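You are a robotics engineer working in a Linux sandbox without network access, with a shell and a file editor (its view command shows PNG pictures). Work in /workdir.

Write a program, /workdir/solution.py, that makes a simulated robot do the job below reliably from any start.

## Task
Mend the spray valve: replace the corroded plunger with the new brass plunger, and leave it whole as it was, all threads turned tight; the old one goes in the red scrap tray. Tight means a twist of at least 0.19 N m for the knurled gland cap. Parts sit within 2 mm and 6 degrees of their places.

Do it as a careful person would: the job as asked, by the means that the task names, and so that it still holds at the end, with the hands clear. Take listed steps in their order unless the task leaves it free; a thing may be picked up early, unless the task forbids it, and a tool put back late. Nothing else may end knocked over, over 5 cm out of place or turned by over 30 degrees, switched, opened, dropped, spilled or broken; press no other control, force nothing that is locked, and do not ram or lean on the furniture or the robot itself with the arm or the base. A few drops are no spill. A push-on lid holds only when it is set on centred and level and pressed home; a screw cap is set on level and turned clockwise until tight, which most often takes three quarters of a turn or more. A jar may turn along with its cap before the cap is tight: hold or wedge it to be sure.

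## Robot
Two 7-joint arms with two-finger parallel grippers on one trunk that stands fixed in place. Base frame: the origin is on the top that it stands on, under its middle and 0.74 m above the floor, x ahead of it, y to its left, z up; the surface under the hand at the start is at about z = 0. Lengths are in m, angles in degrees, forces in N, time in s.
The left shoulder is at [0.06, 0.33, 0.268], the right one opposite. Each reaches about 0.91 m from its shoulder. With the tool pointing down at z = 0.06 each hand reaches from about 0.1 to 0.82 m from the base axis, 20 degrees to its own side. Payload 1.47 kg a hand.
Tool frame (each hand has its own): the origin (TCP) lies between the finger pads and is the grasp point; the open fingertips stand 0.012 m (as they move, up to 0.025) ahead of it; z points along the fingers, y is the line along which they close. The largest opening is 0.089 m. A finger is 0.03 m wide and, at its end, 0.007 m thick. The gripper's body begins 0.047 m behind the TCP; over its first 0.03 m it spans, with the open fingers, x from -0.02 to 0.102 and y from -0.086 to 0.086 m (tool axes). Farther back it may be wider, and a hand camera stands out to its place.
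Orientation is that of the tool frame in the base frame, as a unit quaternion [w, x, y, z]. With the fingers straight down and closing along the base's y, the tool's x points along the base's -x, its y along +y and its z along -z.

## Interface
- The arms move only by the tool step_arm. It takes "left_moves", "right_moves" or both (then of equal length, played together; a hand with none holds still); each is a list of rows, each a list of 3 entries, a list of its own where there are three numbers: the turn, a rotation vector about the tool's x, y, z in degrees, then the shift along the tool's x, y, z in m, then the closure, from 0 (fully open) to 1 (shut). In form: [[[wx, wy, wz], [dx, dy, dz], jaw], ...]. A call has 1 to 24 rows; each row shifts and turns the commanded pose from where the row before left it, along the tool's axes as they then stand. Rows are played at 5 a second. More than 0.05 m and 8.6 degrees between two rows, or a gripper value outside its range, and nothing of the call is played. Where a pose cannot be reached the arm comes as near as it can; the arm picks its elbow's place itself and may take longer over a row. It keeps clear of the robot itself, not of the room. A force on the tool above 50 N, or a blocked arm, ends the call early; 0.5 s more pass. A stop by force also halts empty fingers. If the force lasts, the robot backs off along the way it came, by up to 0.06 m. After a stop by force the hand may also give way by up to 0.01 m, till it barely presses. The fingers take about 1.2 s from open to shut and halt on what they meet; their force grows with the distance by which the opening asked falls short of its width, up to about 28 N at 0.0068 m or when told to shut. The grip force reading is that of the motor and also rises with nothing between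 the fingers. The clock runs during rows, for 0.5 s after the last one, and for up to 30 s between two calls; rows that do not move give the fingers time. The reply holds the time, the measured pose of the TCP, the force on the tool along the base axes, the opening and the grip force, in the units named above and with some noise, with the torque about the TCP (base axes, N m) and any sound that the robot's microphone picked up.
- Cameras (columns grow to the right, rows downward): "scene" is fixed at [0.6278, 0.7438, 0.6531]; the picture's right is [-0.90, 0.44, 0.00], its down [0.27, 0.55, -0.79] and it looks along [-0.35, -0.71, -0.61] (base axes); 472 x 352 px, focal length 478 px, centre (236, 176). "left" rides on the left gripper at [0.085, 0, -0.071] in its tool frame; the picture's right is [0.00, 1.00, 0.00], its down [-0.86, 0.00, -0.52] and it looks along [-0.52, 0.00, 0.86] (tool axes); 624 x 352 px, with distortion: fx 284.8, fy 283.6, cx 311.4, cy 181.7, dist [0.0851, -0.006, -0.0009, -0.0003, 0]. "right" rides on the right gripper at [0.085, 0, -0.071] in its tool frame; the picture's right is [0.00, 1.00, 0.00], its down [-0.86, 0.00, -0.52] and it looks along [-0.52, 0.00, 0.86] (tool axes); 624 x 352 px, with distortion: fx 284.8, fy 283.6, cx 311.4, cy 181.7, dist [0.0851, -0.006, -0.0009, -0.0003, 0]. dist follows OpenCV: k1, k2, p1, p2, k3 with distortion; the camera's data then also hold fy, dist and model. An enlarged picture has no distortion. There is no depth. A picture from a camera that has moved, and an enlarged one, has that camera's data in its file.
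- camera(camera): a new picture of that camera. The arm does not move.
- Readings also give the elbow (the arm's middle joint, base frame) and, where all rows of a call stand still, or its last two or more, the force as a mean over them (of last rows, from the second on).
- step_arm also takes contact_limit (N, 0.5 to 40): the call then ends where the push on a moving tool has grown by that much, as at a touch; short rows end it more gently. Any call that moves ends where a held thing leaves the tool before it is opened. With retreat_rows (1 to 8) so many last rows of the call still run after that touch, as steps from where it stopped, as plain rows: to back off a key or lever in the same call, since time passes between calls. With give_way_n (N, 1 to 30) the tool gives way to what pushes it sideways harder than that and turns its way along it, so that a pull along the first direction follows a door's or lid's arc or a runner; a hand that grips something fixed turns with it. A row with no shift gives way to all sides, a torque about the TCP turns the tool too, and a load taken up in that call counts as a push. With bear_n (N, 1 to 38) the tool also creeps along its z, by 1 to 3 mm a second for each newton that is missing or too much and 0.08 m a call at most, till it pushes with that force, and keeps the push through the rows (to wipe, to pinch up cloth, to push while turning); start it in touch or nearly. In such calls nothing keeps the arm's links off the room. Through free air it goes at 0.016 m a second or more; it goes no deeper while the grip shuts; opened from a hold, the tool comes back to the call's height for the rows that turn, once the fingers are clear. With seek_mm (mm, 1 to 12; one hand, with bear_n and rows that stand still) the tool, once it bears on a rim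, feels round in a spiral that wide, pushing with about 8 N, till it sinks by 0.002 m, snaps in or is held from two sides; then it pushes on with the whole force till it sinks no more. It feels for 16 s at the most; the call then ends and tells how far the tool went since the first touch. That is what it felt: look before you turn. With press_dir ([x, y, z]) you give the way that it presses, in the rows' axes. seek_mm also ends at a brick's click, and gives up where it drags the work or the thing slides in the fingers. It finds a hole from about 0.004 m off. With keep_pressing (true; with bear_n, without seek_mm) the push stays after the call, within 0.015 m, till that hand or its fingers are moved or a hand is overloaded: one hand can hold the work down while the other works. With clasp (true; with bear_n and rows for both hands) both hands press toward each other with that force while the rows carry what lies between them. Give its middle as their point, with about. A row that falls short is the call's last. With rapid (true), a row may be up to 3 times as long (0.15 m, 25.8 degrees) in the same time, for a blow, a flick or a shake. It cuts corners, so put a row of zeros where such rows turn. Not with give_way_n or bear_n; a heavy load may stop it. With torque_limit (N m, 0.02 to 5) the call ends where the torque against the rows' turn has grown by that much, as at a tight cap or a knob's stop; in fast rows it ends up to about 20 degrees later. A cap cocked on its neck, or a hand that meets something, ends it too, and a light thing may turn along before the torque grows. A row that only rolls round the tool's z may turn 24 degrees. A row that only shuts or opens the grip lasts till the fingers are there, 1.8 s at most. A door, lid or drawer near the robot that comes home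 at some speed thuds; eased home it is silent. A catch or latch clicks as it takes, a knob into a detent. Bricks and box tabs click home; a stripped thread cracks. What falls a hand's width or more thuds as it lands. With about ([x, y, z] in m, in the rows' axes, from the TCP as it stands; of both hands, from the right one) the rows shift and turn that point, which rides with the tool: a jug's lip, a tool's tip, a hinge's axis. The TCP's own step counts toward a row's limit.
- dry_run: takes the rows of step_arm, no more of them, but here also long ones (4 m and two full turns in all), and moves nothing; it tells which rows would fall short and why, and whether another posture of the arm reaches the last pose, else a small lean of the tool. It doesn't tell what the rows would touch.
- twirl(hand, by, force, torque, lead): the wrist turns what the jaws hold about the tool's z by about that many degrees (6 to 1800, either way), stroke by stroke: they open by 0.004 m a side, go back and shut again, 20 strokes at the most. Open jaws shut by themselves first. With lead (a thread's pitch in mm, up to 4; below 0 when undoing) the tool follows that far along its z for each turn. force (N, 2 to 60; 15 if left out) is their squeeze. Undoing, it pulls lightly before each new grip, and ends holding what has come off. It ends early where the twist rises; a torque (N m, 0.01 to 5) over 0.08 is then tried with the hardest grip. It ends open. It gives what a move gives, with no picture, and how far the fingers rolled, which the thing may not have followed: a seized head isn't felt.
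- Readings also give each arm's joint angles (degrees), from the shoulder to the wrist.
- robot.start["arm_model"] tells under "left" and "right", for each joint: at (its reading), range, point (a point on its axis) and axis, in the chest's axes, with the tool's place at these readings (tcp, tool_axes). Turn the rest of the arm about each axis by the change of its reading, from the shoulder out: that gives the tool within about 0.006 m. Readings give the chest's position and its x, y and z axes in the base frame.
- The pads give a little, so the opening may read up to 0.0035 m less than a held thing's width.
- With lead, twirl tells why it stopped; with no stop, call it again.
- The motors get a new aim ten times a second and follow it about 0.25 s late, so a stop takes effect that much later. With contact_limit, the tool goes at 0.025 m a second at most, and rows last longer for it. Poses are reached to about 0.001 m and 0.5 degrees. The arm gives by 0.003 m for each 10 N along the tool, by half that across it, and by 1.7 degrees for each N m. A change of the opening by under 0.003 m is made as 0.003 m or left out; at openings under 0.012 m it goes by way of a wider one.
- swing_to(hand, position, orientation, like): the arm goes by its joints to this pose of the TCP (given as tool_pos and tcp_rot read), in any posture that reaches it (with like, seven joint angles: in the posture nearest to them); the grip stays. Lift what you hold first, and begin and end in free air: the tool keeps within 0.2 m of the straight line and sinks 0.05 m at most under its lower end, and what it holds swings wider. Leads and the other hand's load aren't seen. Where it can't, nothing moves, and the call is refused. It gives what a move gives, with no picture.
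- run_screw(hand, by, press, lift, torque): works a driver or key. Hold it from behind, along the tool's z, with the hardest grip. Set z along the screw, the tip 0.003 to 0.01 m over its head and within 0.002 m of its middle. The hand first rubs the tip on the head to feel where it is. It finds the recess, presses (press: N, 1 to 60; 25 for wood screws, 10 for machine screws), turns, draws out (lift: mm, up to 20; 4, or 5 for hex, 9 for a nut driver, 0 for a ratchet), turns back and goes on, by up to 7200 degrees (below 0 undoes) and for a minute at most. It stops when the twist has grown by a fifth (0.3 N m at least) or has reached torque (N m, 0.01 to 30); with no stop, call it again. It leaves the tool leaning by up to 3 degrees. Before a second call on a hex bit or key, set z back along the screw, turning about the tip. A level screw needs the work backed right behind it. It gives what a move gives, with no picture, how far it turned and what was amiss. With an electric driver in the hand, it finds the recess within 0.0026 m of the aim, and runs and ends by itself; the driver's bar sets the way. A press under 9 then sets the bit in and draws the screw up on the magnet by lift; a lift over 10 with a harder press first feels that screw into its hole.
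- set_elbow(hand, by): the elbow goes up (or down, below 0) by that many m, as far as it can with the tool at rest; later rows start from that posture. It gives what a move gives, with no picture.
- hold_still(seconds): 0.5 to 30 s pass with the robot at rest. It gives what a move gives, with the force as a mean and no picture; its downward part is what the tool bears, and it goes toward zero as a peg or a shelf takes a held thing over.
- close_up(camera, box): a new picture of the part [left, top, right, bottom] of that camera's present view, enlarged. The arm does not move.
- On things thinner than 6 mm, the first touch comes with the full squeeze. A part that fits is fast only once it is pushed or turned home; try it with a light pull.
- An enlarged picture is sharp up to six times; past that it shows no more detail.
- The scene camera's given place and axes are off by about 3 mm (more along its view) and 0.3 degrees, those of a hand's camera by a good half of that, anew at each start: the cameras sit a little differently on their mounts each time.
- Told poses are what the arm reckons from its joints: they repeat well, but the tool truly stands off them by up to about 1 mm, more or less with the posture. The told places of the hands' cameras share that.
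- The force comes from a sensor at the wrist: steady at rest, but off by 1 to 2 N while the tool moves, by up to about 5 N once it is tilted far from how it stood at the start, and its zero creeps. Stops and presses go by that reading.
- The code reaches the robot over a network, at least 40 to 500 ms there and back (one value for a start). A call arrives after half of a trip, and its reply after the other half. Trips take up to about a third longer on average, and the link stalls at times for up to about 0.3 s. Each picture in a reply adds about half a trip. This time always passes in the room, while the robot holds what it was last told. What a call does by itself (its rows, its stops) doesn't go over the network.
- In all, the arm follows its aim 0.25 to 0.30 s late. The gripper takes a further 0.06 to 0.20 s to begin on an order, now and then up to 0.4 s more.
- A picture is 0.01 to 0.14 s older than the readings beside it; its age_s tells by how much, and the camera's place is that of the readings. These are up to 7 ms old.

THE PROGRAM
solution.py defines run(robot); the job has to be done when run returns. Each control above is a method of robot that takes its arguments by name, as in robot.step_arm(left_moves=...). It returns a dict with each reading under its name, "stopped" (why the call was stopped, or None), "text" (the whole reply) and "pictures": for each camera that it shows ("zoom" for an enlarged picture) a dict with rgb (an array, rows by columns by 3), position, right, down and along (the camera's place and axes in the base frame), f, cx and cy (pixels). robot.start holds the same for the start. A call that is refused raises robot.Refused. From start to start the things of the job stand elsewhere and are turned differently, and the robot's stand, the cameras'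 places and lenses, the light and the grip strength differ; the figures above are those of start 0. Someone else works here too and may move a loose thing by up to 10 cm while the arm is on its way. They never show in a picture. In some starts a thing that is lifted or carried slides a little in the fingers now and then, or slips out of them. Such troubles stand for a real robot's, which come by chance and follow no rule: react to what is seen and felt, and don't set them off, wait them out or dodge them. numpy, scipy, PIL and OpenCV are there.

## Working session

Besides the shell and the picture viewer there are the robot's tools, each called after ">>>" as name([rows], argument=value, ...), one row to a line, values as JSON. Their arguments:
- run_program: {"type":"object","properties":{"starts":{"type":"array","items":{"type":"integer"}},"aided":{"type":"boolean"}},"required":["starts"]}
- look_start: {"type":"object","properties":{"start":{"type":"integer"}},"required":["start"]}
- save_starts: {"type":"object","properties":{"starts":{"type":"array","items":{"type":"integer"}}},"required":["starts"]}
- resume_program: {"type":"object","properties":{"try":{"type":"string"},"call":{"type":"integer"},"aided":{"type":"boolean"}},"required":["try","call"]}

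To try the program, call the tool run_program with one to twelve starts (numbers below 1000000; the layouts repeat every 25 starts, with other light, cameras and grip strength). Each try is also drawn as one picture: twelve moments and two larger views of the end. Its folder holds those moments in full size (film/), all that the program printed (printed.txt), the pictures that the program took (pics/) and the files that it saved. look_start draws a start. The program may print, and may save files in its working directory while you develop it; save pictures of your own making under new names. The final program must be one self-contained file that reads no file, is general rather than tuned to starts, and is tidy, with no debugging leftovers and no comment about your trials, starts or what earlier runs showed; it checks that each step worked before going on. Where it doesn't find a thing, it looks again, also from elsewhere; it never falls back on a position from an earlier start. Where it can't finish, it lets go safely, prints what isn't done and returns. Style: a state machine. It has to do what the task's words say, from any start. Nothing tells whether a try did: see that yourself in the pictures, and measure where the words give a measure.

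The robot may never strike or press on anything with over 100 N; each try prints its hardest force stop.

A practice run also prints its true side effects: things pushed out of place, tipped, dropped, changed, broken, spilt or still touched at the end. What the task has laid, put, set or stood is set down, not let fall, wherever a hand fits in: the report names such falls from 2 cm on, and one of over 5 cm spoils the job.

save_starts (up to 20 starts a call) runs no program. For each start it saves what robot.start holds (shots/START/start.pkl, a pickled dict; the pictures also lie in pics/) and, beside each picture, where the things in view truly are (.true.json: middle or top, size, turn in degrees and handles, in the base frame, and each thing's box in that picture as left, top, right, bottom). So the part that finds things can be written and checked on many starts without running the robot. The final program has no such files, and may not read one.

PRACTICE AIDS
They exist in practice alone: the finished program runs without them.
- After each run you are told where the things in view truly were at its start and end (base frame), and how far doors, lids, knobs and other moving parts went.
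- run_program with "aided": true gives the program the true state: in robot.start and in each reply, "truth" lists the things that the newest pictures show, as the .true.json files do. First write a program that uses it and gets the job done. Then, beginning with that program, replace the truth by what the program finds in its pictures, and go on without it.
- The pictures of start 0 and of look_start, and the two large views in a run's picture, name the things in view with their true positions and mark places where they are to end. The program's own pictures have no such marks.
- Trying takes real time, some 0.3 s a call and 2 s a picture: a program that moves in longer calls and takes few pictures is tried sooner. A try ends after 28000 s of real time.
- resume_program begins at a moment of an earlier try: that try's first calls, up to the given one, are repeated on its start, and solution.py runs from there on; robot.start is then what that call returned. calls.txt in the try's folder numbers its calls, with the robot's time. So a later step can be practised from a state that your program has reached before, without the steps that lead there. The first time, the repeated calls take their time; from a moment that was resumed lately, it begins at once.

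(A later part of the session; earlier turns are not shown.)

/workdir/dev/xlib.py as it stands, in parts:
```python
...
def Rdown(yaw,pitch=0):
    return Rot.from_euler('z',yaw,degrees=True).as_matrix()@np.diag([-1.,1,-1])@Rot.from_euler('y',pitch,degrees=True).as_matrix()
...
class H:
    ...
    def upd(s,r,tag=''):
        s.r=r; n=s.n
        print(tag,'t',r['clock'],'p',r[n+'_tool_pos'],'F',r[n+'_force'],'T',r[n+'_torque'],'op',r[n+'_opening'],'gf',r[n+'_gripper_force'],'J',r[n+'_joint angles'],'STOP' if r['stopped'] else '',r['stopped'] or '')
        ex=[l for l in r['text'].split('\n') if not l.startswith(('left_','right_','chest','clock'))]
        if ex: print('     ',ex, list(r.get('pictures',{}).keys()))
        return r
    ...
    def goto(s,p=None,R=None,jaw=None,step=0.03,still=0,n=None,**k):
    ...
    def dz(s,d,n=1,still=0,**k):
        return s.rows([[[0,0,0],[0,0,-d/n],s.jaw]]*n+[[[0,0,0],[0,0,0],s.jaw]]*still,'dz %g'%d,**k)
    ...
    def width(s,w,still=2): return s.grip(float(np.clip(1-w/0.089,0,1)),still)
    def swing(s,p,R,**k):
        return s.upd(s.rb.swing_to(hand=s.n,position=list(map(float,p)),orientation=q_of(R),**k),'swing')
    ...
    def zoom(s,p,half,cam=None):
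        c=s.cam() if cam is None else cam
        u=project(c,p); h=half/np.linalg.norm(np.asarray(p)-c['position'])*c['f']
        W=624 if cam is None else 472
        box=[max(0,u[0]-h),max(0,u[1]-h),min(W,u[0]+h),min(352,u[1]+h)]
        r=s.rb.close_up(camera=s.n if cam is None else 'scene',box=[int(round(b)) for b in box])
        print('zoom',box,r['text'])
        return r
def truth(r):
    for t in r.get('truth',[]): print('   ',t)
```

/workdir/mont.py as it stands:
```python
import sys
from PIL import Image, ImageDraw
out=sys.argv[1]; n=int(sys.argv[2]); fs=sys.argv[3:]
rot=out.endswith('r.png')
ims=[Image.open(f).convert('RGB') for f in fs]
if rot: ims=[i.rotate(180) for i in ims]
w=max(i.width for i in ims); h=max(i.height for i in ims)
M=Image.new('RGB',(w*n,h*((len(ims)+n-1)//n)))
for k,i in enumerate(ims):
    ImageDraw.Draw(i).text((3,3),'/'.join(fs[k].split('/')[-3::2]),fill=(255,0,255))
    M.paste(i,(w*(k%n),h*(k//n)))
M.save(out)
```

View /tmp/a.png

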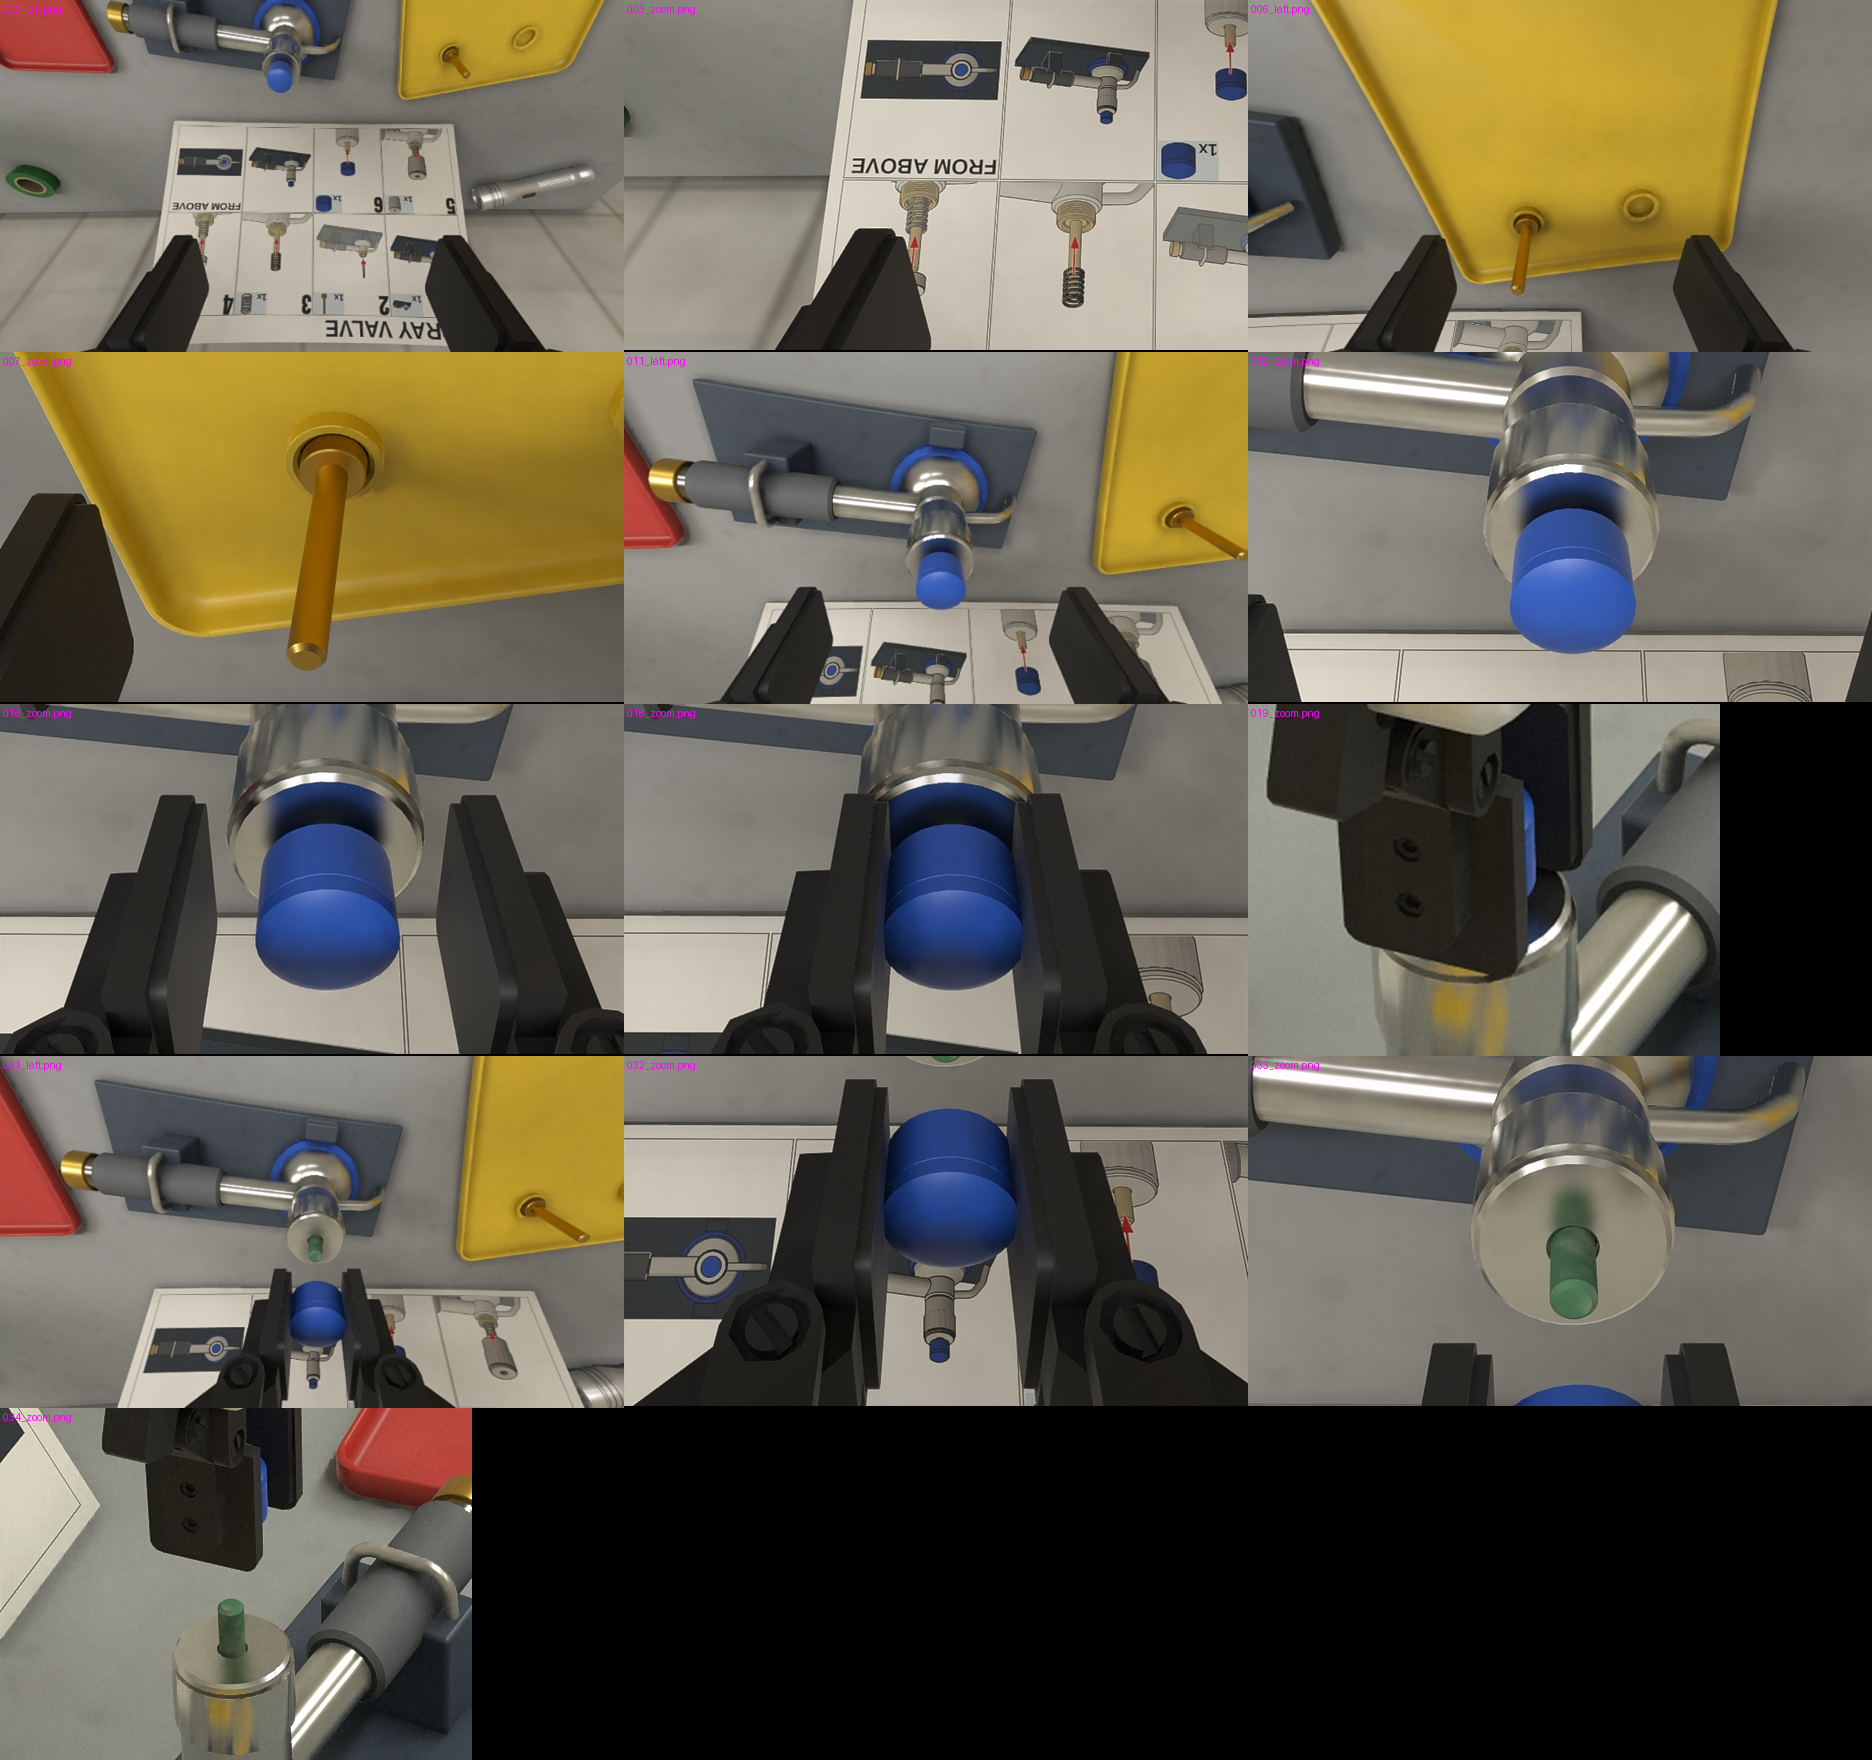

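```bash
cd /workdir; cat >> dev/xlib.py <<'E'
class Kin:
    def __init__(s,start,hand):
        m=start['arm_model'][hand]
        s.at=np.array(m['at']); s.rng=np.array(m['range']); C=np.array(start['chest axes']).T; c=np.array(start['chest position'])
        s.pt=np.array(m['point'])@C.T+c; s.ax=np.array(m['axis'])@C.T; s.ax/=np.linalg.norm(s.ax,axis=1)[:,None]
        s.tcp=C@m['tcp']+c; s.R=C@np.array(m['tool_axes']).T
    def fk(s,q):
        R=np.eye(3);t=np.zeros(3);P=[];A=[]
        for i in range(7):
            P.append(R@s.pt[i]+t);A.append(R@s.ax[i])
            Ri=Rot.from_rotvec(s.ax[i]*np.radians(q[i]-s.at[i])).as_matrix()
            t=R@(s.pt[i]-Ri@s.pt[i])+t; R=R@Ri
        return R@s.tcp+t,R@s.R,np.array(P),np.array(A)
    def ik(s,p,R,j7=0):
        az=np.degrees(np.arctan2(p[1]-s.pt[0][1],p[0]-s.pt[0][0]))
        q=np.array([az*s.ax[0][2],0,0,60,0,60,0.])
        _,R0,_,A=s.fk(q)
        e=R0.T@R; q[6]=np.degrees(np.arctan2(e[1,0]-e[0,1],e[0,0]+e[1,1]))*np.sign(A[6]@R0[:,2])
        free=[0,1,3,4,5,6]
        for it in range(60):
            pp,RR,P,A=s.fk(q)
            e=np.r_[p-pp,0.3*Rot.from_matrix(R@RR.T).as_rotvec()]
            if np.linalg.norm(e)<1e-5: break
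            J=np.vstack([np.cross(A,pp-P).T,0.3*A.T])[:,free]
            d=np.degrees(np.linalg.solve(J.T@J+1e-4*np.eye(6),J.T@e)); d*=min(1,20/np.abs(d).max())
            q[free]+=d
        q[6]=(q[6]+180)%360-180
        return q,np.linalg.norm(e)
def sw(h,p,R):
    q,e=h.kin.ik(np.array(p,float),R); print('like',q.round(1),e)
    return h.swing(p,R,like=[float(v) for v in q])
E
cat > /tmp/t.py <<'E'
import pickle,sys
sys.path.insert(0,'dev')
from xlib import *
d=pickle.load(open('shots/0/start.pkl','rb'))
for h in ('left','right'):
    k=Kin(d,h)
    p,R,P,A=k.fk(np.zeros(7)); print(h,p,R,P,A,sep='\n')
    for yaw in (0,-46,90,180,-90): print(yaw,k.ik(np.array([0.391,0.155,0.14]),Rdown(yaw)))
k=Kin(d,'left'); print(k.fk([127.9, -91.0, -62.1, 132.8, -71.0, 110.6, -142.2])[:2])
for s in range(25):
    d=pickle.load(open(f'shots/{s}/start.pkl','rb'))
    print(s,d['left_joint angles'],d['left_tcp_rot'],d['right_joint angles'],d['right_tcp_rot'],d['arm_model']['left']['point'][0],d['arm_model']['right']['point'][0],d['pictures']['left']['f'],d['pictures']['scene']['f'])
E
python3 /tmp/t.py
```

```text
left
[-0.041   0.3299  1.1504]
[[-1.      0.0006  0.0001]
 [-0.0006 -1.     -0.0001]
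 [ 0.0001 -0.0001  1.    ]]
[[ 0.06    0.33    0.268 ]
 [ 0.06    0.33    0.268 ]
 [ 0.06    0.33    0.5611]
 [ 0.1124  0.3301  0.561 ]
 [ 0.0349  0.3299  0.9036]
 [ 0.0349  0.3299  0.9036]
 [-0.0411  0.3299  1.0006]]
[[ 0.      0.     -1.    ]
 [-0.0005  1.      0.    ]
 [ 0.      0.     -1.    ]
 [-0.0006  1.      0.0001]
 [ 0.      0.     -1.    ]
 [-0.0005  1.      0.    ]
 [-0.0001  0.0001 -1.    ]]
0 (array([  27.9037,  -10.8968,    0.    ,  144.2651,    0.0002,   46.6268, -152.1243]), np.float64(3.7964708993716996e-06))
-46 (array([ 27.8957, -10.9022,   0.    , 144.2705,   0.0002,  46.6269, 161.8676]), np.float64(3.802990586518579e-06))
90 (array([ 27.902 , -10.876 ,   0.    , 144.2446,   0.0002,  46.6265, -62.1261]), np.float64(3.7715653948213764e-06))
180 (array([ 27.8856, -10.8782,   0.    , 144.2468,   0.0001,  46.6266,  27.8575]), np.float64(3.7741708112416093e-06))
-90 (array([ 27.8873, -10.899 ,   0.    , 144.2673,   0.0001,  46.6268, 117.8593]), np.float64(3.799092676015088e-06))
right
[-0.0406 -0.3299  1.1503]
[[-1.      0.0004  0.0002]
 [-0.0004 -1.      0.0001]
 [ 0.0002  0.0001  1.    ]]
[[ 0.0602 -0.33    0.268 ]
 [ 0.0602 -0.33    0.268 ]
 [ 0.0603 -0.33    0.561 ]
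 [ 0.1128 -0.33    0.561 ]
 [ 0.0354 -0.33    0.9035]
 [ 0.0354 -0.33    0.9035]
 [-0.0406 -0.33    1.0005]]
[[ 0.      0.      1.    ]
 [-0.0004  1.      0.    ]
 [ 0.0001  0.      1.    ]
 [-0.0004  1.     -0.    ]
 [ 0.0001  0.      1.    ]
 [-0.0003  1.     -0.0001]
 [ 0.0002  0.0001  1.    ]]
0 (array([  55.6824,   27.1241,    0.    ,   95.2712,   -0.001 ,   57.5933, -124.2925]), np.float64(5.569922577261521e-06))
-46 (array([ 55.6789,  27.1277,   0.    ,  95.2655,  -0.001 ,  57.5954, -78.296 ]), np.float64(5.559299131450363e-06))
90 (array([ 55.6817,  27.1101,   0.    ,  95.2927,  -0.0009,  57.5857, 145.7067]), np.float64(5.610344382287254e-06))
180 (array([55.6745, 27.1117,  0.    , 95.2904, -0.0008, 57.5866, 55.6995]), np.float64(5.605977326978042e-06))
-90 (array([ 55.6753,  27.1256,   0.    ,  95.2688,  -0.001 ,  57.5943, -34.2996]), np.float64(5.56554464764298e-06))
(array([0.3907, 0.155 , 0.1862]), array([[-0.6929,  0.721 ,  0.001 ],
       [ 0.721 ,  0.6929, -0.0033],
       [-0.0031, -0.0015, -1.    ]]))
0 [56.5, -43.9, -20.5, 121.7, -14.3, 100.0, -141.1] [0.0, 0.0, 1.0, 0.0] [38.9, -0.4, 6.4, 92.3, 0.1, 88.0, -134.9] [0.0, -0.002, 1.0, 0.001] [0.06, 0.33, 0.0] [0.06, -0.33, 0.0] 284.8 478.0
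1 [-56.5, -34.0, 33.6, 122.3, 18.1, 87.2, 151.4] [0.0, 0.0, 1.0, 0.0] [36.2, -7.5, 5.0, 107.9, 0.6, 79.7, -139.0] [0.0, 0.0, 1.0, -0.001] [0.06, 0.33, 0.0] [0.06, -0.33, 0.0] 284.8 440.9
2 [-54.1, -25.6, 26.3, 118.0, 11.1, 85.4, 149.1] [0.0, -0.001, 1.0, 0.0] [43.8, 2.7, 4.3, 99.2, -0.1, 78.1, -131.8] [-0.001, 0.0, 1.0, 0.0] [0.06, 0.33, 0.0] [0.06, -0.33, 0.0] 284.8 483.6
3 [58.9, -51.2, -39.4, 128.6, -29.8, 94.5, -150.9] [0.0, 0.0, 1.0, 0.001] [30.1, 1.3, 4.2, 93.5, 0.0, 85.4, -145.8] [-0.001, -0.001, 1.0, 0.0] [0.06, 0.33, 0.0] [0.06, -0.33, 0.0] 284.8 384.7
4 [43.2, -14.8, 4.7, 104.4, 1.2, 90.4, -132.1] [0.0, -0.001, 1.0, 0.0] [-60.3, -31.0, 32.4, 126.9, 16.2, 80.4, 145.4] [0.0, 0.0, 1.0, 0.0] [0.06, 0.33, 0.0] [0.06, -0.33, 0.0] 284.8 399.6
5 [-79.6, -22.2, 52.0, 100.5, 17.4, 93.5, 151.3] [0.0, 0.0, 1.0, 0.0] [29.5, 9.4, 11.6, 90.2, -1.9, 80.6, -138.7] [0.0, 0.0, 1.0, 0.0] [0.06, 0.33, 0.0] [0.06, -0.33, 0.0] 284.8 483.6
6 [61.2, -43.6, -37.9, 123.0, -25.1, 93.6, -149.8] [0.0, 0.0, 1.0, 0.0] [26.2, 6.1, 12.3, 91.2, -1.3, 82.8, -141.4] [0.0, 0.0, 1.0, 0.0] [0.06, 0.33, 0.0] [0.06, -0.33, 0.0] 284.8 394.8
7 [39.0, 1.3, 7.4, 90.7, -0.2, 88.1, -133.6] [0.0, 0.0, 1.0, 0.001] [-61.0, -30.0, 38.2, 121.3, 18.0, 83.4, 151.1] [0.0, -0.001, 1.0, -0.002] [0.06, 0.33, 0.0] [0.06, -0.33, 0.0] 284.8 483.6
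8 [-63.6, -25.9, 38.1, 106.1, 15.7, 94.6, 152.8] [0.0, 0.0, 1.0, 0.0] [45.1, 4.1, 3.7, 91.6, -0.3, 84.3, -131.2] [0.0, 0.0, 1.0, 0.0] [0.06, 0.33, 0.0] [0.06, -0.33, 0.0] 284.8 376.2
9 [-51.9, -40.0, 21.3, 118.3, 13.7, 99.5, 147.1] [0.0, -0.001, 1.0, 0.0] [37.7, -3.3, 4.8, 90.5, 0.3, 92.8, -137.6] [0.0, 0.0, 1.0, 0.0] [0.06, 0.33, 0.0] [0.06, -0.33, 0.0] 284.8 483.6
10 [66.7, -43.3, -38.4, 128.4, -25.4, 88.2, -142.5] [0.001, 0.0, 1.0, 0.001] [38.0, -7.2, 3.6, 111.4, 0.5, 75.8, -138.7] [0.0, -0.001, 1.0, 0.0] [0.06, 0.33, 0.0] [0.06, -0.33, 0.0] 284.8 483.6
11 [42.0, 2.2, 5.9, 98.0, -0.6, 79.8, -132.3] [0.003, 0.003, 1.0, 0.002] [-54.0, -24.0, 16.7, 123.3, 6.8, 79.9, 140.1] [-0.001, 0.0, 1.0, 0.001] [0.06, 0.33, 0.0] [0.06, -0.33, 0.0] 284.8 472.6
12 [62.3, -5.3, -7.9, 91.6, -0.8, 93.7, -125.6] [0.0, -0.001, 1.0, 0.001] [-64.4, -23.5, 29.9, 121.7, 11.7, 79.2, 141.1] [0.0, 0.0, 1.0, 0.0] [0.06, 0.33, 0.0] [0.06, -0.33, 0.0] 284.8 483.6
13 [46.1, -34.0, -14.0, 118.8, -7.8, 94.4, -146.2] [0.0, 0.0, 1.0, 0.0] [37.7, -8.2, 3.1, 108.1, 0.4, 80.1, -139.3] [0.0, -0.001, 1.0, 0.0] [0.06, 0.33, 0.0] [0.06, -0.33, 0.0] 284.8 446.6
14 [-43.4, -17.4, 18.4, 120.6, 5.5, 76.1, 152.8] [-0.001, 0.0, 1.0, 0.0] [34.1, 11.5, 8.5, 89.3, -1.7, 79.4, -137.3] [-0.001, -0.001, 1.0, -0.001] [0.06, 0.33, 0.0] [0.06, -0.33, 0.0] 284.8 456.4
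15 [-44.2, -28.9, 13.5, 113.9, 6.5, 94.3, 148.1] [0.0, 0.0, 1.0, 0.0] [51.2, -3.6, 4.5, 97.7, 0.3, 85.9, -124.4] [0.0, 0.0, 1.0, 0.0] [0.06, 0.33, 0.0] [0.06, -0.33, 0.0] 284.8 441.4
16 [31.4, 10.5, 10.0, 82.3, -1.8, 87.5, -138.7] [0.0, 0.001, 1.0, 0.0] [-56.6, -36.1, 29.7, 119.5, 17.1, 92.8, 149.1] [0.0, 0.001, 1.0, 0.001] [0.06, 0.33, 0.0] [0.06, -0.33, 0.0] 284.8 449.9
17 [40.0, 0.7, 5.0, 85.3, -0.1, 94.0, -135.1] [0.0, 0.0, 1.0, 0.0] [-62.5, -20.3, 29.3, 104.3, 9.8, 93.5, 145.9] [0.0, 0.0, 1.0, 0.0] [0.06, 0.33, 0.0] [0.06, -0.33, 0.0] 284.8 483.6
18 [-43.6, -29.9, 29.5, 127.8, 14.5, 79.3, 159.9] [-0.001, -0.001, 1.0, 0.0] [28.1, -0.6, 4.1, 90.4, 0.0, 90.2, -147.8] [0.0, -0.001, 1.0, 0.0] [0.06, 0.33, 0.0] [0.06, -0.33, 0.0] 284.8 471.1
19 [56.0, -45.7, -30.2, 123.2, -21.3, 97.7, -149.1] [0.0, 0.0, 1.0, 0.0] [19.1, 16.1, 19.5, 82.4, -5.4, 82.2, -141.6] [0.002, -0.001, 1.0, 0.001] [0.06, 0.33, 0.0] [0.06, -0.33, 0.0] 284.8 473.0
20 [32.9, 12.2, 9.7, 80.1, -2.0, 87.9, -137.6] [0.0, 0.0, 1.0, 0.0] [-53.9, -40.7, 18.5, 120.2, 12.1, 98.8, 142.1] [0.0, 0.0, 1.0, 0.0] [0.06, 0.33, 0.0] [0.06, -0.33, 0.0] 284.8 483.6
21 [-88.7, -15.1, 15.3, 108.0, 4.0, 86.5, 105.9] [0.0, 0.0, 1.0, 0.001] [33.0, 11.4, 9.2, 83.3, -1.8, 85.4, -137.9] [0.0, 0.0, 1.0, 0.0] [0.06, 0.33, 0.0] [0.06, -0.33, 0.0] 284.8 483.6
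22 [47.7, -6.1, 5.9, 97.2, 0.6, 88.9, -126.5] [0.0, 0.0, 1.0, 0.0] [-62.7, -27.7, 26.4, 116.3, 11.9, 89.0, 140.7] [0.0, 0.0, 1.0, 0.0] [0.06, 0.33, 0.0] [0.06, -0.33, 0.0] 284.8 483.6
23 [-61.6, -25.8, 36.5, 108.4, 15.1, 92.9, 152.9] [-0.001, -0.001, 1.0, -0.001] [28.3, 8.8, 12.3, 87.2, -1.9, 84.1, -139.3] [0.001, 0.0, 1.0, 0.0] [0.06, 0.33, 0.0] [0.06, -0.33, 0.0] 284.8 453.4
24 [35.3, 3.1, 12.0, 84.9, -0.6, 92.1, -132.7] [0.0, 0.0, 1.0, 0.0] [-53.6, -26.0, 14.8, 126.4, 6.6, 78.9, 138.5] [0.0, 0.0, 1.0, 0.0] [0.06, 0.33, 0.0] [0.06, -0.33, 0.0] 284.8 463.1
```

```bash
cd /workdir; cat > dev/x2.py <<'E'
import pickle
def run(robot):
    L=H(robot,'left',1-0.02/0.089); V=np.array([0.391,0.155,0])
    print(robot.start.keys())
    L.kin=Kin(START,'left')
    L.dz(0.05,2)
    R=Rdown(-110)
    sw(L,[0.48,0.33,0.15],R)
    L.goto([0.48,0.33,0.035],R)
    L.dz(-0.02,10,contact_limit=3)
    L.dz(0,1,2)
    L.zoom(L.p,0.04)
    L.width(0.04)
    L.dz(0.15,4)
    sw(L,V+[0,0,0.18],R)
    L.width(0.06)
    L.goto(V+[0,0,0.118],R)
    L.goto(V+[0,0,0.118],R)
    L.width(0.03)
    L.zoom(L.p,0.05)
    r=L.upd(robot.twirl(hand='left',by=-360,force=25,lead=-1.5));print(r['text'])
    r=robot.camera(camera='scene');truth(r)
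    L.zoom(L.p,0.05)
E
python3 - <<'E'
import pickle
d=pickle.load(open('/workdir/shots/0/start.pkl','rb'))
open('/workdir/dev/start0.py','w').write('START='+repr({k:d[k] for k in ('arm_model','chest axes','chest position')})+'\nSCENE='+repr({k:(v.tolist() if hasattr(v,'tolist') else v) for k,v in d['pictures']['scene'].items() if k!='rgb'})+'\nSCENE={k:np.array(v) for k,v in SCENE.items()}\n')
E
cat dev/xlib.py dev/start0.py dev/x2.py > solution.py
cat > show.sh <<'E'
#!/bin/bash
d=$(ls -d /workdir/runs/* | tail -1); [ -n "$1" ] && d=$(ls -d /workdir/runs/$1*)
cd $d; echo $d; grep -v "joints allow" printed.txt | grep -v -E "^(left_|right_|chest|clock)|'name': '(clamped|valve scrap|spray valve|yellow|red scrap|insul|torch)" | sed 's/np.float64//g' | cut -c1-330; cd pics; python3 /workdir/mont.py /tmp/a.png 3 $(ls *.png | grep -v ^000)
E
chmod +x show.sh
```

```text
(no output)
```

>>> resume_program(try="004_start0", call=30, aided=true)

```text
start 0: the program ran to its end; ended at 90 s after 17 calls; force stops 0; side effects: none; picture: runs/005_start0/film.png
truly, at the start (base frame, m): clamped spray head middle [0.351, 0.125, 0.041], turned -143.0 degrees; new brass plunger middle [0.554, 0.271, 0.035], turned -125.0 degrees; blue push cap middle [0.391, 0.155, 0.129], turned -143.0 degrees; knurled gland cap middle [0.391, 0.155, 0.094], turned -143.0 degrees; valve scrap top [0.17, -0.028, 0.004], turned -135.0 degrees; spray valve leaflet middle [0.572, 0.012, 0.133], turned -136.0 degrees; red scrap tray middle [0.17, -0.028, 0.007], turned -135.0 degrees
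truly, at the end (base frame, m): clamped spray head middle [0.351, 0.125, 0.041], turned -143.0 degrees; new brass plunger middle [0.554, 0.271, 0.035], turned -125.0 degrees; blue push cap middle [0.48, 0.33, 0.013], turned 152.0 degrees; knurled gland cap middle [0.391, 0.155, 0.095], turned -154.0 degrees; corroded plunger middle [0.391, 0.155, 0.101], turned -143.0 degrees; valve scrap top [0.17, -0.028, 0.004], turned -135.0 degrees; spray valve leaflet middle [0.572, 0.012, 0.133], turned -136.0 degrees; yellow parts tray middle [0.524, 0.341, 0.007], turned -125.0 degrees; red scrap tray middle [0.17, -0.028, 0.007], turned -135.0 degrees
2] 1.77 times; it has an f, cx and cy of its own
 t 89.3 p [0.3914, 0.1548, 0.1194] F [0.0, 0.2, -0.2] T [-0.02, 0.0, 0.0] op 0.0542 gf 0.1 J [17.3, -8.1, 10.9, 145.1, 1.1, 43.4, 97.5]  
      ['fingers rolled: -360.0', 'strokes: 4'] []
clock: 89.3
left_tool_pos: [0.3914, 0.1548, 0.1194]
left_tcp_rot: [-0.008, 0.819, 0.574, 0.004]
left_force: [0.0, 0.2, -0.2]
left_mean force: [-0.08, 0.15, -0.03]
left_torque: [-0.02, 0.0, 0.0]
left_opening: 0.0542
left_gripper_force: 0.1
left_joint angles: [17.3, -8.1, 10.9, 145.1, 1.1, 43.4, 97.5]
left_elbow: [0.0662, 0.3179, 0.565]
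right_tool_pos: [0.3918, 0.0052, 0.3806]
right_tcp_rot: [0.0, -0.002, 1.0, 0.001]
right_force: [0.0, -0.2, -0.1]
right_mean force: [0.07, -0.18, -0.05]
right_torque: [0.04, 0.02, 0.01]
right_opening: 0.0889
right_gripper_force: 0.1
right_joint angles: [38.8, -0.4, 6.4, 92.3, 0.1, 88.0, -135.0]
right_elbow: [0.095, -0.2937, 0.5611]
chest position: [0.0001, -0.0, 0.268]
chest axes: [[1.0, 0.0, 0.0], [0.0, 1.0, 0.0], [0.0, 0.0, 1.0]]
fingers rolled: -360.0
strokes: 4
    {'name': 'clamped spray head', 'centre': [0.351, 0.125, 0.041], 'size': [0.23, 0.104, 0.082], 'yaw': -143.0, 'tilt': 0, 'foot_top_z': [0.0, 0.082]}
    {'name': 'new brass plunger', 'centre': [0.554, 0.271, 0.035], 'size': [0.016, 0.016, 0.062], 'yaw': -125.0, 'tilt': 0, 'foot_top_z': [0.004, 0.066]}
    {'name': 'blue push cap', 'centre': [0.48, 0.33, 0.013], 'size': [0.022, 0.022, 0.018], 'yaw': 152.0, 'tilt': 0, 'foot_top_z': [0.004, 0.022]}
    {'name': 'knurled gland cap', 'centre': [0.391, 0.155, 0.095], 'size': [0.036, 0.036, 0.044], 'yaw': -154.0, 'tilt': 0, 'foot_top_z': [0.073, 0.117]}
    {'name': 'corroded plunger', 'centre': [0.391, 0.155, 0.101], 'size': [0.016, 0.016, 0.062], 'yaw': -143.0, 'tilt': 0, 'foot_top_z': [0.07, 0.132]}
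    {'name': 'valve scrap', 'top': [0.17, -0.028, 0.004], 'size': [0.124, 0.154], 'yaw': -135.0}
    {'name': 'spray valve leaflet', 'centre': [0.572, 0.012, 0.133], 'size': [0.42, 0.193, 0.265], 'yaw': -136.0, 'tilt': 0, 'foot_top_z': [0.0, 0.265]}
    {'name': 'yellow parts tray', 'centre': [0.524, 0.341, 0.007], 'size': [0.2, 0.23, 0.014], 'yaw': -125.0, 'tilt': 0, 'foot_top_z': [0.0, 0.014]}
    {'name': 'red scrap tray', 'centre': [0.17, -0.028, 0.007], 'size': [0.13, 0.16, 0.014], 'yaw': -135.0, 'tilt': 0, 'foot_top_z': [0.0, 0.014]}
zoom [np.float64(182.8143881945598), np.float64(151.14971510959384), np.float64(439.96555828424346), 352] 1.77 times; it has an f, cx and cy of its own
```

```bash
cd /workdir; ./show.sh
```

```text
/workdir/runs/005_start0
dict_keys(['stopped', 'text', 'clock', 'left_tool_pos', 'left_tcp_rot', 'left_force', 'left_torque', 'left_opening', 'left_gripper_force', 'left_joint angles', 'left_elbow', 'right_tool_pos', 'right_tcp_rot', 'right_force', 'right_torque', 'right_opening', 'right_gripper_force', 'right_joint angles', 'right_elbow', 'chest positi
dz 0.05 t 26.7 p [0.3914, 0.1551, 0.2364] F [-0.1, 0.1, -0.1] T [-0.01, -0.02, 0.0] op 0.0215 gf 18.3 J [130.5, -86.4, -56.3, 127.2, -65.3, 113.7, -142.1]  
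like [  0.   -3.4   0.  134.5   0.   48.9  70. ] 3.86115497411053e-07
swing t 31.6 p [0.4797, 0.33, 0.1499] F [0.1, 0.2, 0.0] T [-0.03, -0.01, 0.01] op 0.0215 gf 18.0 J [4.5, -3.3, -4.5, 134.4, -0.5, 49.1, 70.3]  
goto [0.48  0.33  0.035] t 33.0 p [0.4809, 0.3297, 0.035] F [-0.2, 0.2, -0.1] T [-0.04, -0.03, 0.01] op 0.0215 gf 18.2 J [-0.3, 11.8, 0.2, 139.4, 0.4, 28.8, 69.9]  
dz -0.02 t 34.5 p [0.4804, 0.3296, 0.0293] F [0.2, 0.3, 0.6] T [-0.05, 0.01, 0.0] op 0.0215 gf 18.3 J [-0.2, 12.6, 0.2, 139.5, 0.4, 27.8, 69.9] STOP stopped in row 5 (left hand): the force on the tool changed by as much as was asked; the commanded pose now lies on the row's line, as far along as the tool got
dz 0 t 35.7 p [0.4804, 0.3296, 0.0293] F [0.2, 0.1, 0.4] T [-0.02, 0.03, 0.0] op 0.0215 gf 18.3 J [-0.2, 12.6, 0.2, 139.5, 0.4, 27.8, 69.9]  
zoom [(208.5295052035282), (176.8648321185622), (414.2504412752752), 352] 2.04 times; it has an f, cx and cy of its own
grip 0.550562 t 37.4 p [0.4804, 0.3296, 0.0293] F [-0.1, 0.2, 0.2] T [-0.02, 0.0, 0.0] op 0.0398 gf 0.2 J [-0.2, 12.6, 0.2, 139.5, 0.4, 27.8, 69.9]  
dz 0.15 t 38.7 p [0.4798, 0.3297, 0.1796] F [-0.1, 0.2, -0.1] T [-0.03, -0.01, 0.0] op 0.0398 gf 0.1 J [-0.1, -6.2, 0.0, 132.3, 0.2, 53.7, 70.0]  
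like [ 27.9 -14.9   0.  140.8  -0.   54.1  97.9] 4.068206377523242e-07
swing t 40.8 p [0.3912, 0.1556, 0.1799] F [0.0, 0.3, 0.0] T [-0.04, 0.0, 0.01] op 0.0398 gf 0.1 J [26.0, -15.0, 1.6, 141.0, 0.7, 53.9, 97.4]  
grip 0.325843 t 43.2 p [0.3908, 0.1546, 0.1797] F [0.0, 0.3, 0.1] T [-0.04, 0.0, 0.0] op 0.0597 gf 0.0 J [26.1, -15.0, 1.7, 141.0, 0.7, 53.9, 97.5]  
goto [0.391 0.155 0.118] t 44.4 p [0.3911, 0.1556, 0.1183] F [0.1, 0.2, 0.2] T [-0.03, 0.02, 0.0] op 0.0597 gf 0.1 J [25.6, -8.1, 2.1, 145.5, 0.7, 42.9, 96.9]  
goto [0.391 0.155 0.118] t 45.2 p [0.3914, 0.1552, 0.1181] F [0.5, 0.2, -0.2] T [-0.04, 0.06, 0.0] op 0.0597 gf 0.0 J [25.6, -8.3, 2.4, 145.9, 0.0, 42.2, 98.2]  
grip 0.662921 t 47.0 p [0.3912, 0.1552, 0.1181] F [0.0, 0.3, 0.0] T [-0.03, 0.02, 0.0] op 0.0359 gf 21.8 J [25.6, -8.3, 2.4, 145.9, 0.0, 42.2, 98.2]  
zoom [(182.8143881945598), (151.14971510959384), (439.96555828424346), 352] 1.77 times; it has an f, cx and cy of its own
 t 89.3 p [0.3914, 0.1548, 0.1194] F [0.0, 0.2, -0.2] T [-0.02, 0.0, 0.0] op 0.0542 gf 0.1 J [17.3, -8.1, 10.9, 145.1, 1.1, 43.4, 97.5]  
      ['fingers rolled: -360.0', 'strokes: 4'] []
fingers rolled: -360.0
strokes: 4
    {'name': 'new brass plunger', 'centre': [0.554, 0.271, 0.035], 'size': [0.016, 0.016, 0.062], 'yaw': -125.0, 'tilt': 0, 'foot_top_z': [0.004, 0.066]}
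    {'name': 'blue push cap', 'centre': [0.48, 0.33, 0.013], 'size': [0.022, 0.022, 0.018], 'yaw': 152.0, 'tilt': 0, 'foot_top_z': [0.004, 0.022]}
    {'name': 'knurled gland cap', 'centre': [0.391, 0.155, 0.095], 'size': [0.036, 0.036, 0.044], 'yaw': -154.0, 'tilt': 0, 'foot_top_z': [0.073, 0.117]}
    {'name': 'corroded plunger', 'centre': [0.391, 0.155, 0.101], 'size': [0.016, 0.016, 0.062], 'yaw': -143.0, 'tilt': 0, 'foot_top_z': [0.07, 0.132]}
zoom [(182.8143881945598), (151.14971510959384), (439.96555828424346), 352] 1.77 times; it has an f, cx and cy of its own
```

```bash
cd /workdir; cat > dev/quiet.py <<'E'
import builtins
_LOG=open('log.txt','w')
def print(*a,**k):
    builtins.print(*a,file=_LOG,flush=True,**k)
E
sed -i 's/printed.txt/log.txt/' show.sh
cat > dev/x3.py <<'E'
def run(robot):
    L=H(robot,'left',1-0.054/0.089); V=np.array([0.391,0.155,0])
    L.kin=Kin(START,'left')
    R=Rdown(-110)
    for k in range(12):
        r=L.upd(robot.twirl(hand='left',by=-180,force=25,lead=-1.5))
        r=robot.close_up(camera='scene',box=[175,170,240,240]);truth(r)
        if L.r['left_opening']<0.04: break
    L.jaw=1-0.03/0.089
    L.dz(0.07,7)
    r=robot.camera(camera='left');truth(r)
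    L.zoom(V+[0,0,0.10],0.045)
    L.zoom(V+[0,0,0.10],0.045,SCENE)
E
cat dev/quiet.py dev/xlib.py dev/start0.py dev/x3.py > solution.py; cat runs/005_start0/calls.txt | tail -3
```

```text
45 89.3 s twirl
46 89.4 s camera
47 89.5 s close_up
```

>>> resume_program(try="005_start0", call=47, aided=true)

```text
start 0: the program ran to its end; ended at 233 s after 18 calls; force stops 0; side effects: valve gland is still touched; picture: runs/006_start0/film.png
truly, at the start (base frame, m): clamped spray head middle [0.351, 0.125, 0.041], turned -143.0 degrees; new brass plunger middle [0.554, 0.271, 0.035], turned -125.0 degrees; blue push cap middle [0.391, 0.155, 0.129], turned -143.0 degrees; knurled gland cap middle [0.391, 0.155, 0.094], turned -143.0 degrees; valve scrap top [0.17, -0.028, 0.004], turned -135.0 degrees; spray valve leaflet middle [0.572, 0.012, 0.133], turned -136.0 degrees; red scrap tray middle [0.17, -0.028, 0.007], turned -135.0 degrees
truly, at the end (base frame, m): clamped spray head middle [0.351, 0.125, 0.041], turned -143.0 degrees; new brass plunger middle [0.554, 0.271, 0.035], turned -125.0 degrees; return spring middle [0.391, 0.155, 0.091], turned -143.0 degrees; gland bush middle [0.391, 0.155, 0.107], turned -143.0 degrees; blue push cap middle [0.48, 0.33, 0.013], turned 152.0 degrees; knurled gland cap middle [0.392, 0.155, 0.175], turned 25.0 degrees; corroded plunger middle [0.391, 0.155, 0.101], turned -143.0 degrees; valve scrap top [0.17, -0.028, 0.004], turned -135.0 degrees; spray valve leaflet middle [0.572, 0.012, 0.133], turned -136.0 degrees; yellow parts tray middle [0.524, 0.341, 0.007], turned -125.0 degrees; red scrap tray middle [0.17, -0.028, 0.007], turned -135.0 degrees
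```

```bash
cd /workdir; ./show.sh | grep -v -E "new brass|blue push"
```

```text
/workdir/runs/006_start0
 t 109.9 p [0.3911, 0.1544, 0.12] F [0.2, 0.2, -0.1] T [-0.04, 0.03, 0.0] op 0.0523 gf 0.0 J [14.8, -8.1, 13.5, 144.8, 1.8, 43.8, 96.9]  
      ['fingers rolled: -180.0', 'strokes: 2'] []
    {'name': 'knurled gland cap', 'centre': [0.391, 0.155, 0.096], 'size': [0.036, 0.036, 0.044], 'yaw': 25.0, 'tilt': 0, 'foot_top_z': [0.074, 0.118]}
    {'name': 'corroded plunger', 'centre': [0.391, 0.155, 0.101], 'size': [0.016, 0.016, 0.062], 'yaw': -143.0, 'tilt': 0, 'foot_top_z': [0.07, 0.132]}
 t 130.3 p [0.3909, 0.1542, 0.1211] F [-0.1, 0.7, 0.1] T [-0.1, -0.01, 0.0] op 0.053 gf 0.0 J [12.7, -8.2, 15.6, 144.7, 2.2, 44.2, 96.5]  
      ['fingers rolled: -180.0', 'strokes: 2'] []
    {'name': 'knurled gland cap', 'centre': [0.391, 0.155, 0.097], 'size': [0.036, 0.036, 0.044], 'yaw': -155.0, 'tilt': 0, 'foot_top_z': [0.075, 0.118]}
    {'name': 'corroded plunger', 'centre': [0.391, 0.155, 0.101], 'size': [0.016, 0.016, 0.062], 'yaw': -143.0, 'tilt': 0, 'foot_top_z': [0.07, 0.132]}
 t 150.8 p [0.3911, 0.1541, 0.122] F [0.1, 0.3, 0.2] T [-0.04, 0.01, 0.01] op 0.053 gf 0.1 J [11.1, -8.4, 17.1, 144.6, 2.7, 44.3, 96.2]  
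      ['fingers rolled: -180.0', 'strokes: 2'] []
    {'name': 'knurled gland cap', 'centre': [0.391, 0.155, 0.097], 'size': [0.036, 0.036, 0.044], 'yaw': 25.0, 'tilt': 0, 'foot_top_z': [0.076, 0.119]}
    {'name': 'corroded plunger', 'centre': [0.391, 0.155, 0.101], 'size': [0.016, 0.016, 0.062], 'yaw': -143.0, 'tilt': 0, 'foot_top_z': [0.07, 0.132]}
 t 171.2 p [0.3912, 0.1544, 0.123] F [0.1, 0.2, -0.1] T [-0.03, 0.01, 0.0] op 0.053 gf 0.1 J [10.1, -8.6, 18.2, 144.6, 2.8, 44.5, 96.1]  
      ['fingers rolled: -180.0', 'strokes: 2'] []
    {'name': 'knurled gland cap', 'centre': [0.391, 0.155, 0.098], 'size': [0.036, 0.036, 0.044], 'yaw': -155.0, 'tilt': 0, 'foot_top_z': [0.076, 0.12]}
    {'name': 'corroded plunger', 'centre': [0.391, 0.155, 0.101], 'size': [0.016, 0.016, 0.062], 'yaw': -143.0, 'tilt': 0, 'foot_top_z': [0.07, 0.132]}
 t 191.6 p [0.3913, 0.1542, 0.1238] F [0.3, 0.2, 0.1] T [-0.02, 0.03, 0.0] op 0.053 gf 0.2 J [9.2, -8.7, 19.0, 144.5, 3.3, 44.7, 95.5]  
      ['fingers rolled: -180.0', 'strokes: 2'] []
    {'name': 'knurled gland cap', 'centre': [0.391, 0.155, 0.099], 'size': [0.036, 0.036, 0.044], 'yaw': 25.0, 'tilt': 0, 'foot_top_z': [0.077, 0.121]}
    {'name': 'corroded plunger', 'centre': [0.391, 0.155, 0.101], 'size': [0.016, 0.016, 0.062], 'yaw': -143.0, 'tilt': 0, 'foot_top_z': [0.07, 0.132]}
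 t 212.1 p [0.3915, 0.1552, 0.1243] F [-0.1, 0.1, -0.4] T [-0.02, -0.02, 0.0] op 0.053 gf 0.0 J [8.7, -8.9, 19.2, 144.5, 3.9, 44.7, 94.8]  
      ['fingers rolled: -180.0', 'strokes: 2'] []
    {'name': 'knurled gland cap', 'centre': [0.391, 0.155, 0.1], 'size': [0.036, 0.036, 0.044], 'yaw': -155.0, 'tilt': 0, 'foot_top_z': [0.078, 0.121]}
    {'name': 'corroded plunger', 'centre': [0.391, 0.155, 0.101], 'size': [0.016, 0.016, 0.062], 'yaw': -143.0, 'tilt': 0, 'foot_top_z': [0.07, 0.132]}
 t 230.4 p [0.391, 0.1543, 0.1292] F [0.0, -0.1, -2.1] T [0.01, 0.0, 0.0] op 0.0347 gf 28.0 J [8.5, -9.7, 19.5, 144.4, 4.4, 45.5, 94.8] STOP it has come off its thread and is still held
      ['fingers rolled: -180.0', 'strokes: 2', 'stopped: it has come off its thread and is still held'] []
    {'name': 'knurled gland cap', 'centre': [0.391, 0.155, 0.105], 'size': [0.036, 0.036, 0.044], 'yaw': 25.0, 'tilt': 1, 'foot_top_z': [0.083, 0.127]}
    {'name': 'corroded plunger', 'centre': [0.391, 0.155, 0.101], 'size': [0.016, 0.016, 0.062], 'yaw': -143.0, 'tilt': 0, 'foot_top_z': [0.07, 0.132]}
dz 0.07 t 232.5 p [0.3914, 0.154, 0.1998] F [-0.1, 0.0, -1.9] T [0.0, -0.01, -0.01] op 0.0347 gf 17.0 J [8.7, -16.6, 18.2, 137.9, 5.9, 58.7, 93.3]  
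    {'name': 'return spring', 'centre': [0.391, 0.155, 0.091], 'size': [0.014, 0.014, 0.022], 'yaw': -143.0, 'tilt': 0, 'foot_top_z': [0.08, 0.102]}
    {'name': 'gland bush', 'centre': [0.391, 0.155, 0.107], 'size': [0.019, 0.019, 0.009], 'yaw': -143.0, 'tilt': 0, 'foot_top_z': [0.102, 0.111]}
    {'name': 'knurled gland cap', 'centre': [0.391, 0.155, 0.175], 'size': [0.036, 0.036, 0.044], 'yaw': 25.0, 'tilt': 1, 'foot_top_z': [0.153, 0.198]}
    {'name': 'corroded plunger', 'centre': [0.391, 0.155, 0.101], 'size': [0.016, 0.016, 0.062], 'yaw': -143.0, 'tilt': 0, 'foot_top_z': [0.07, 0.132]}
zoom [(244.63423634634535), (90.04667461484831), (379.1591134937531), (224.5715517622561)] 2.60 times; it has an f, cx and cy of its own
zoom [(183.8796103675545), (180.90610981960984), (234.98250908124487), (232.0090085333002)] 6.90 times; it has an f, cx and cy of its own
```

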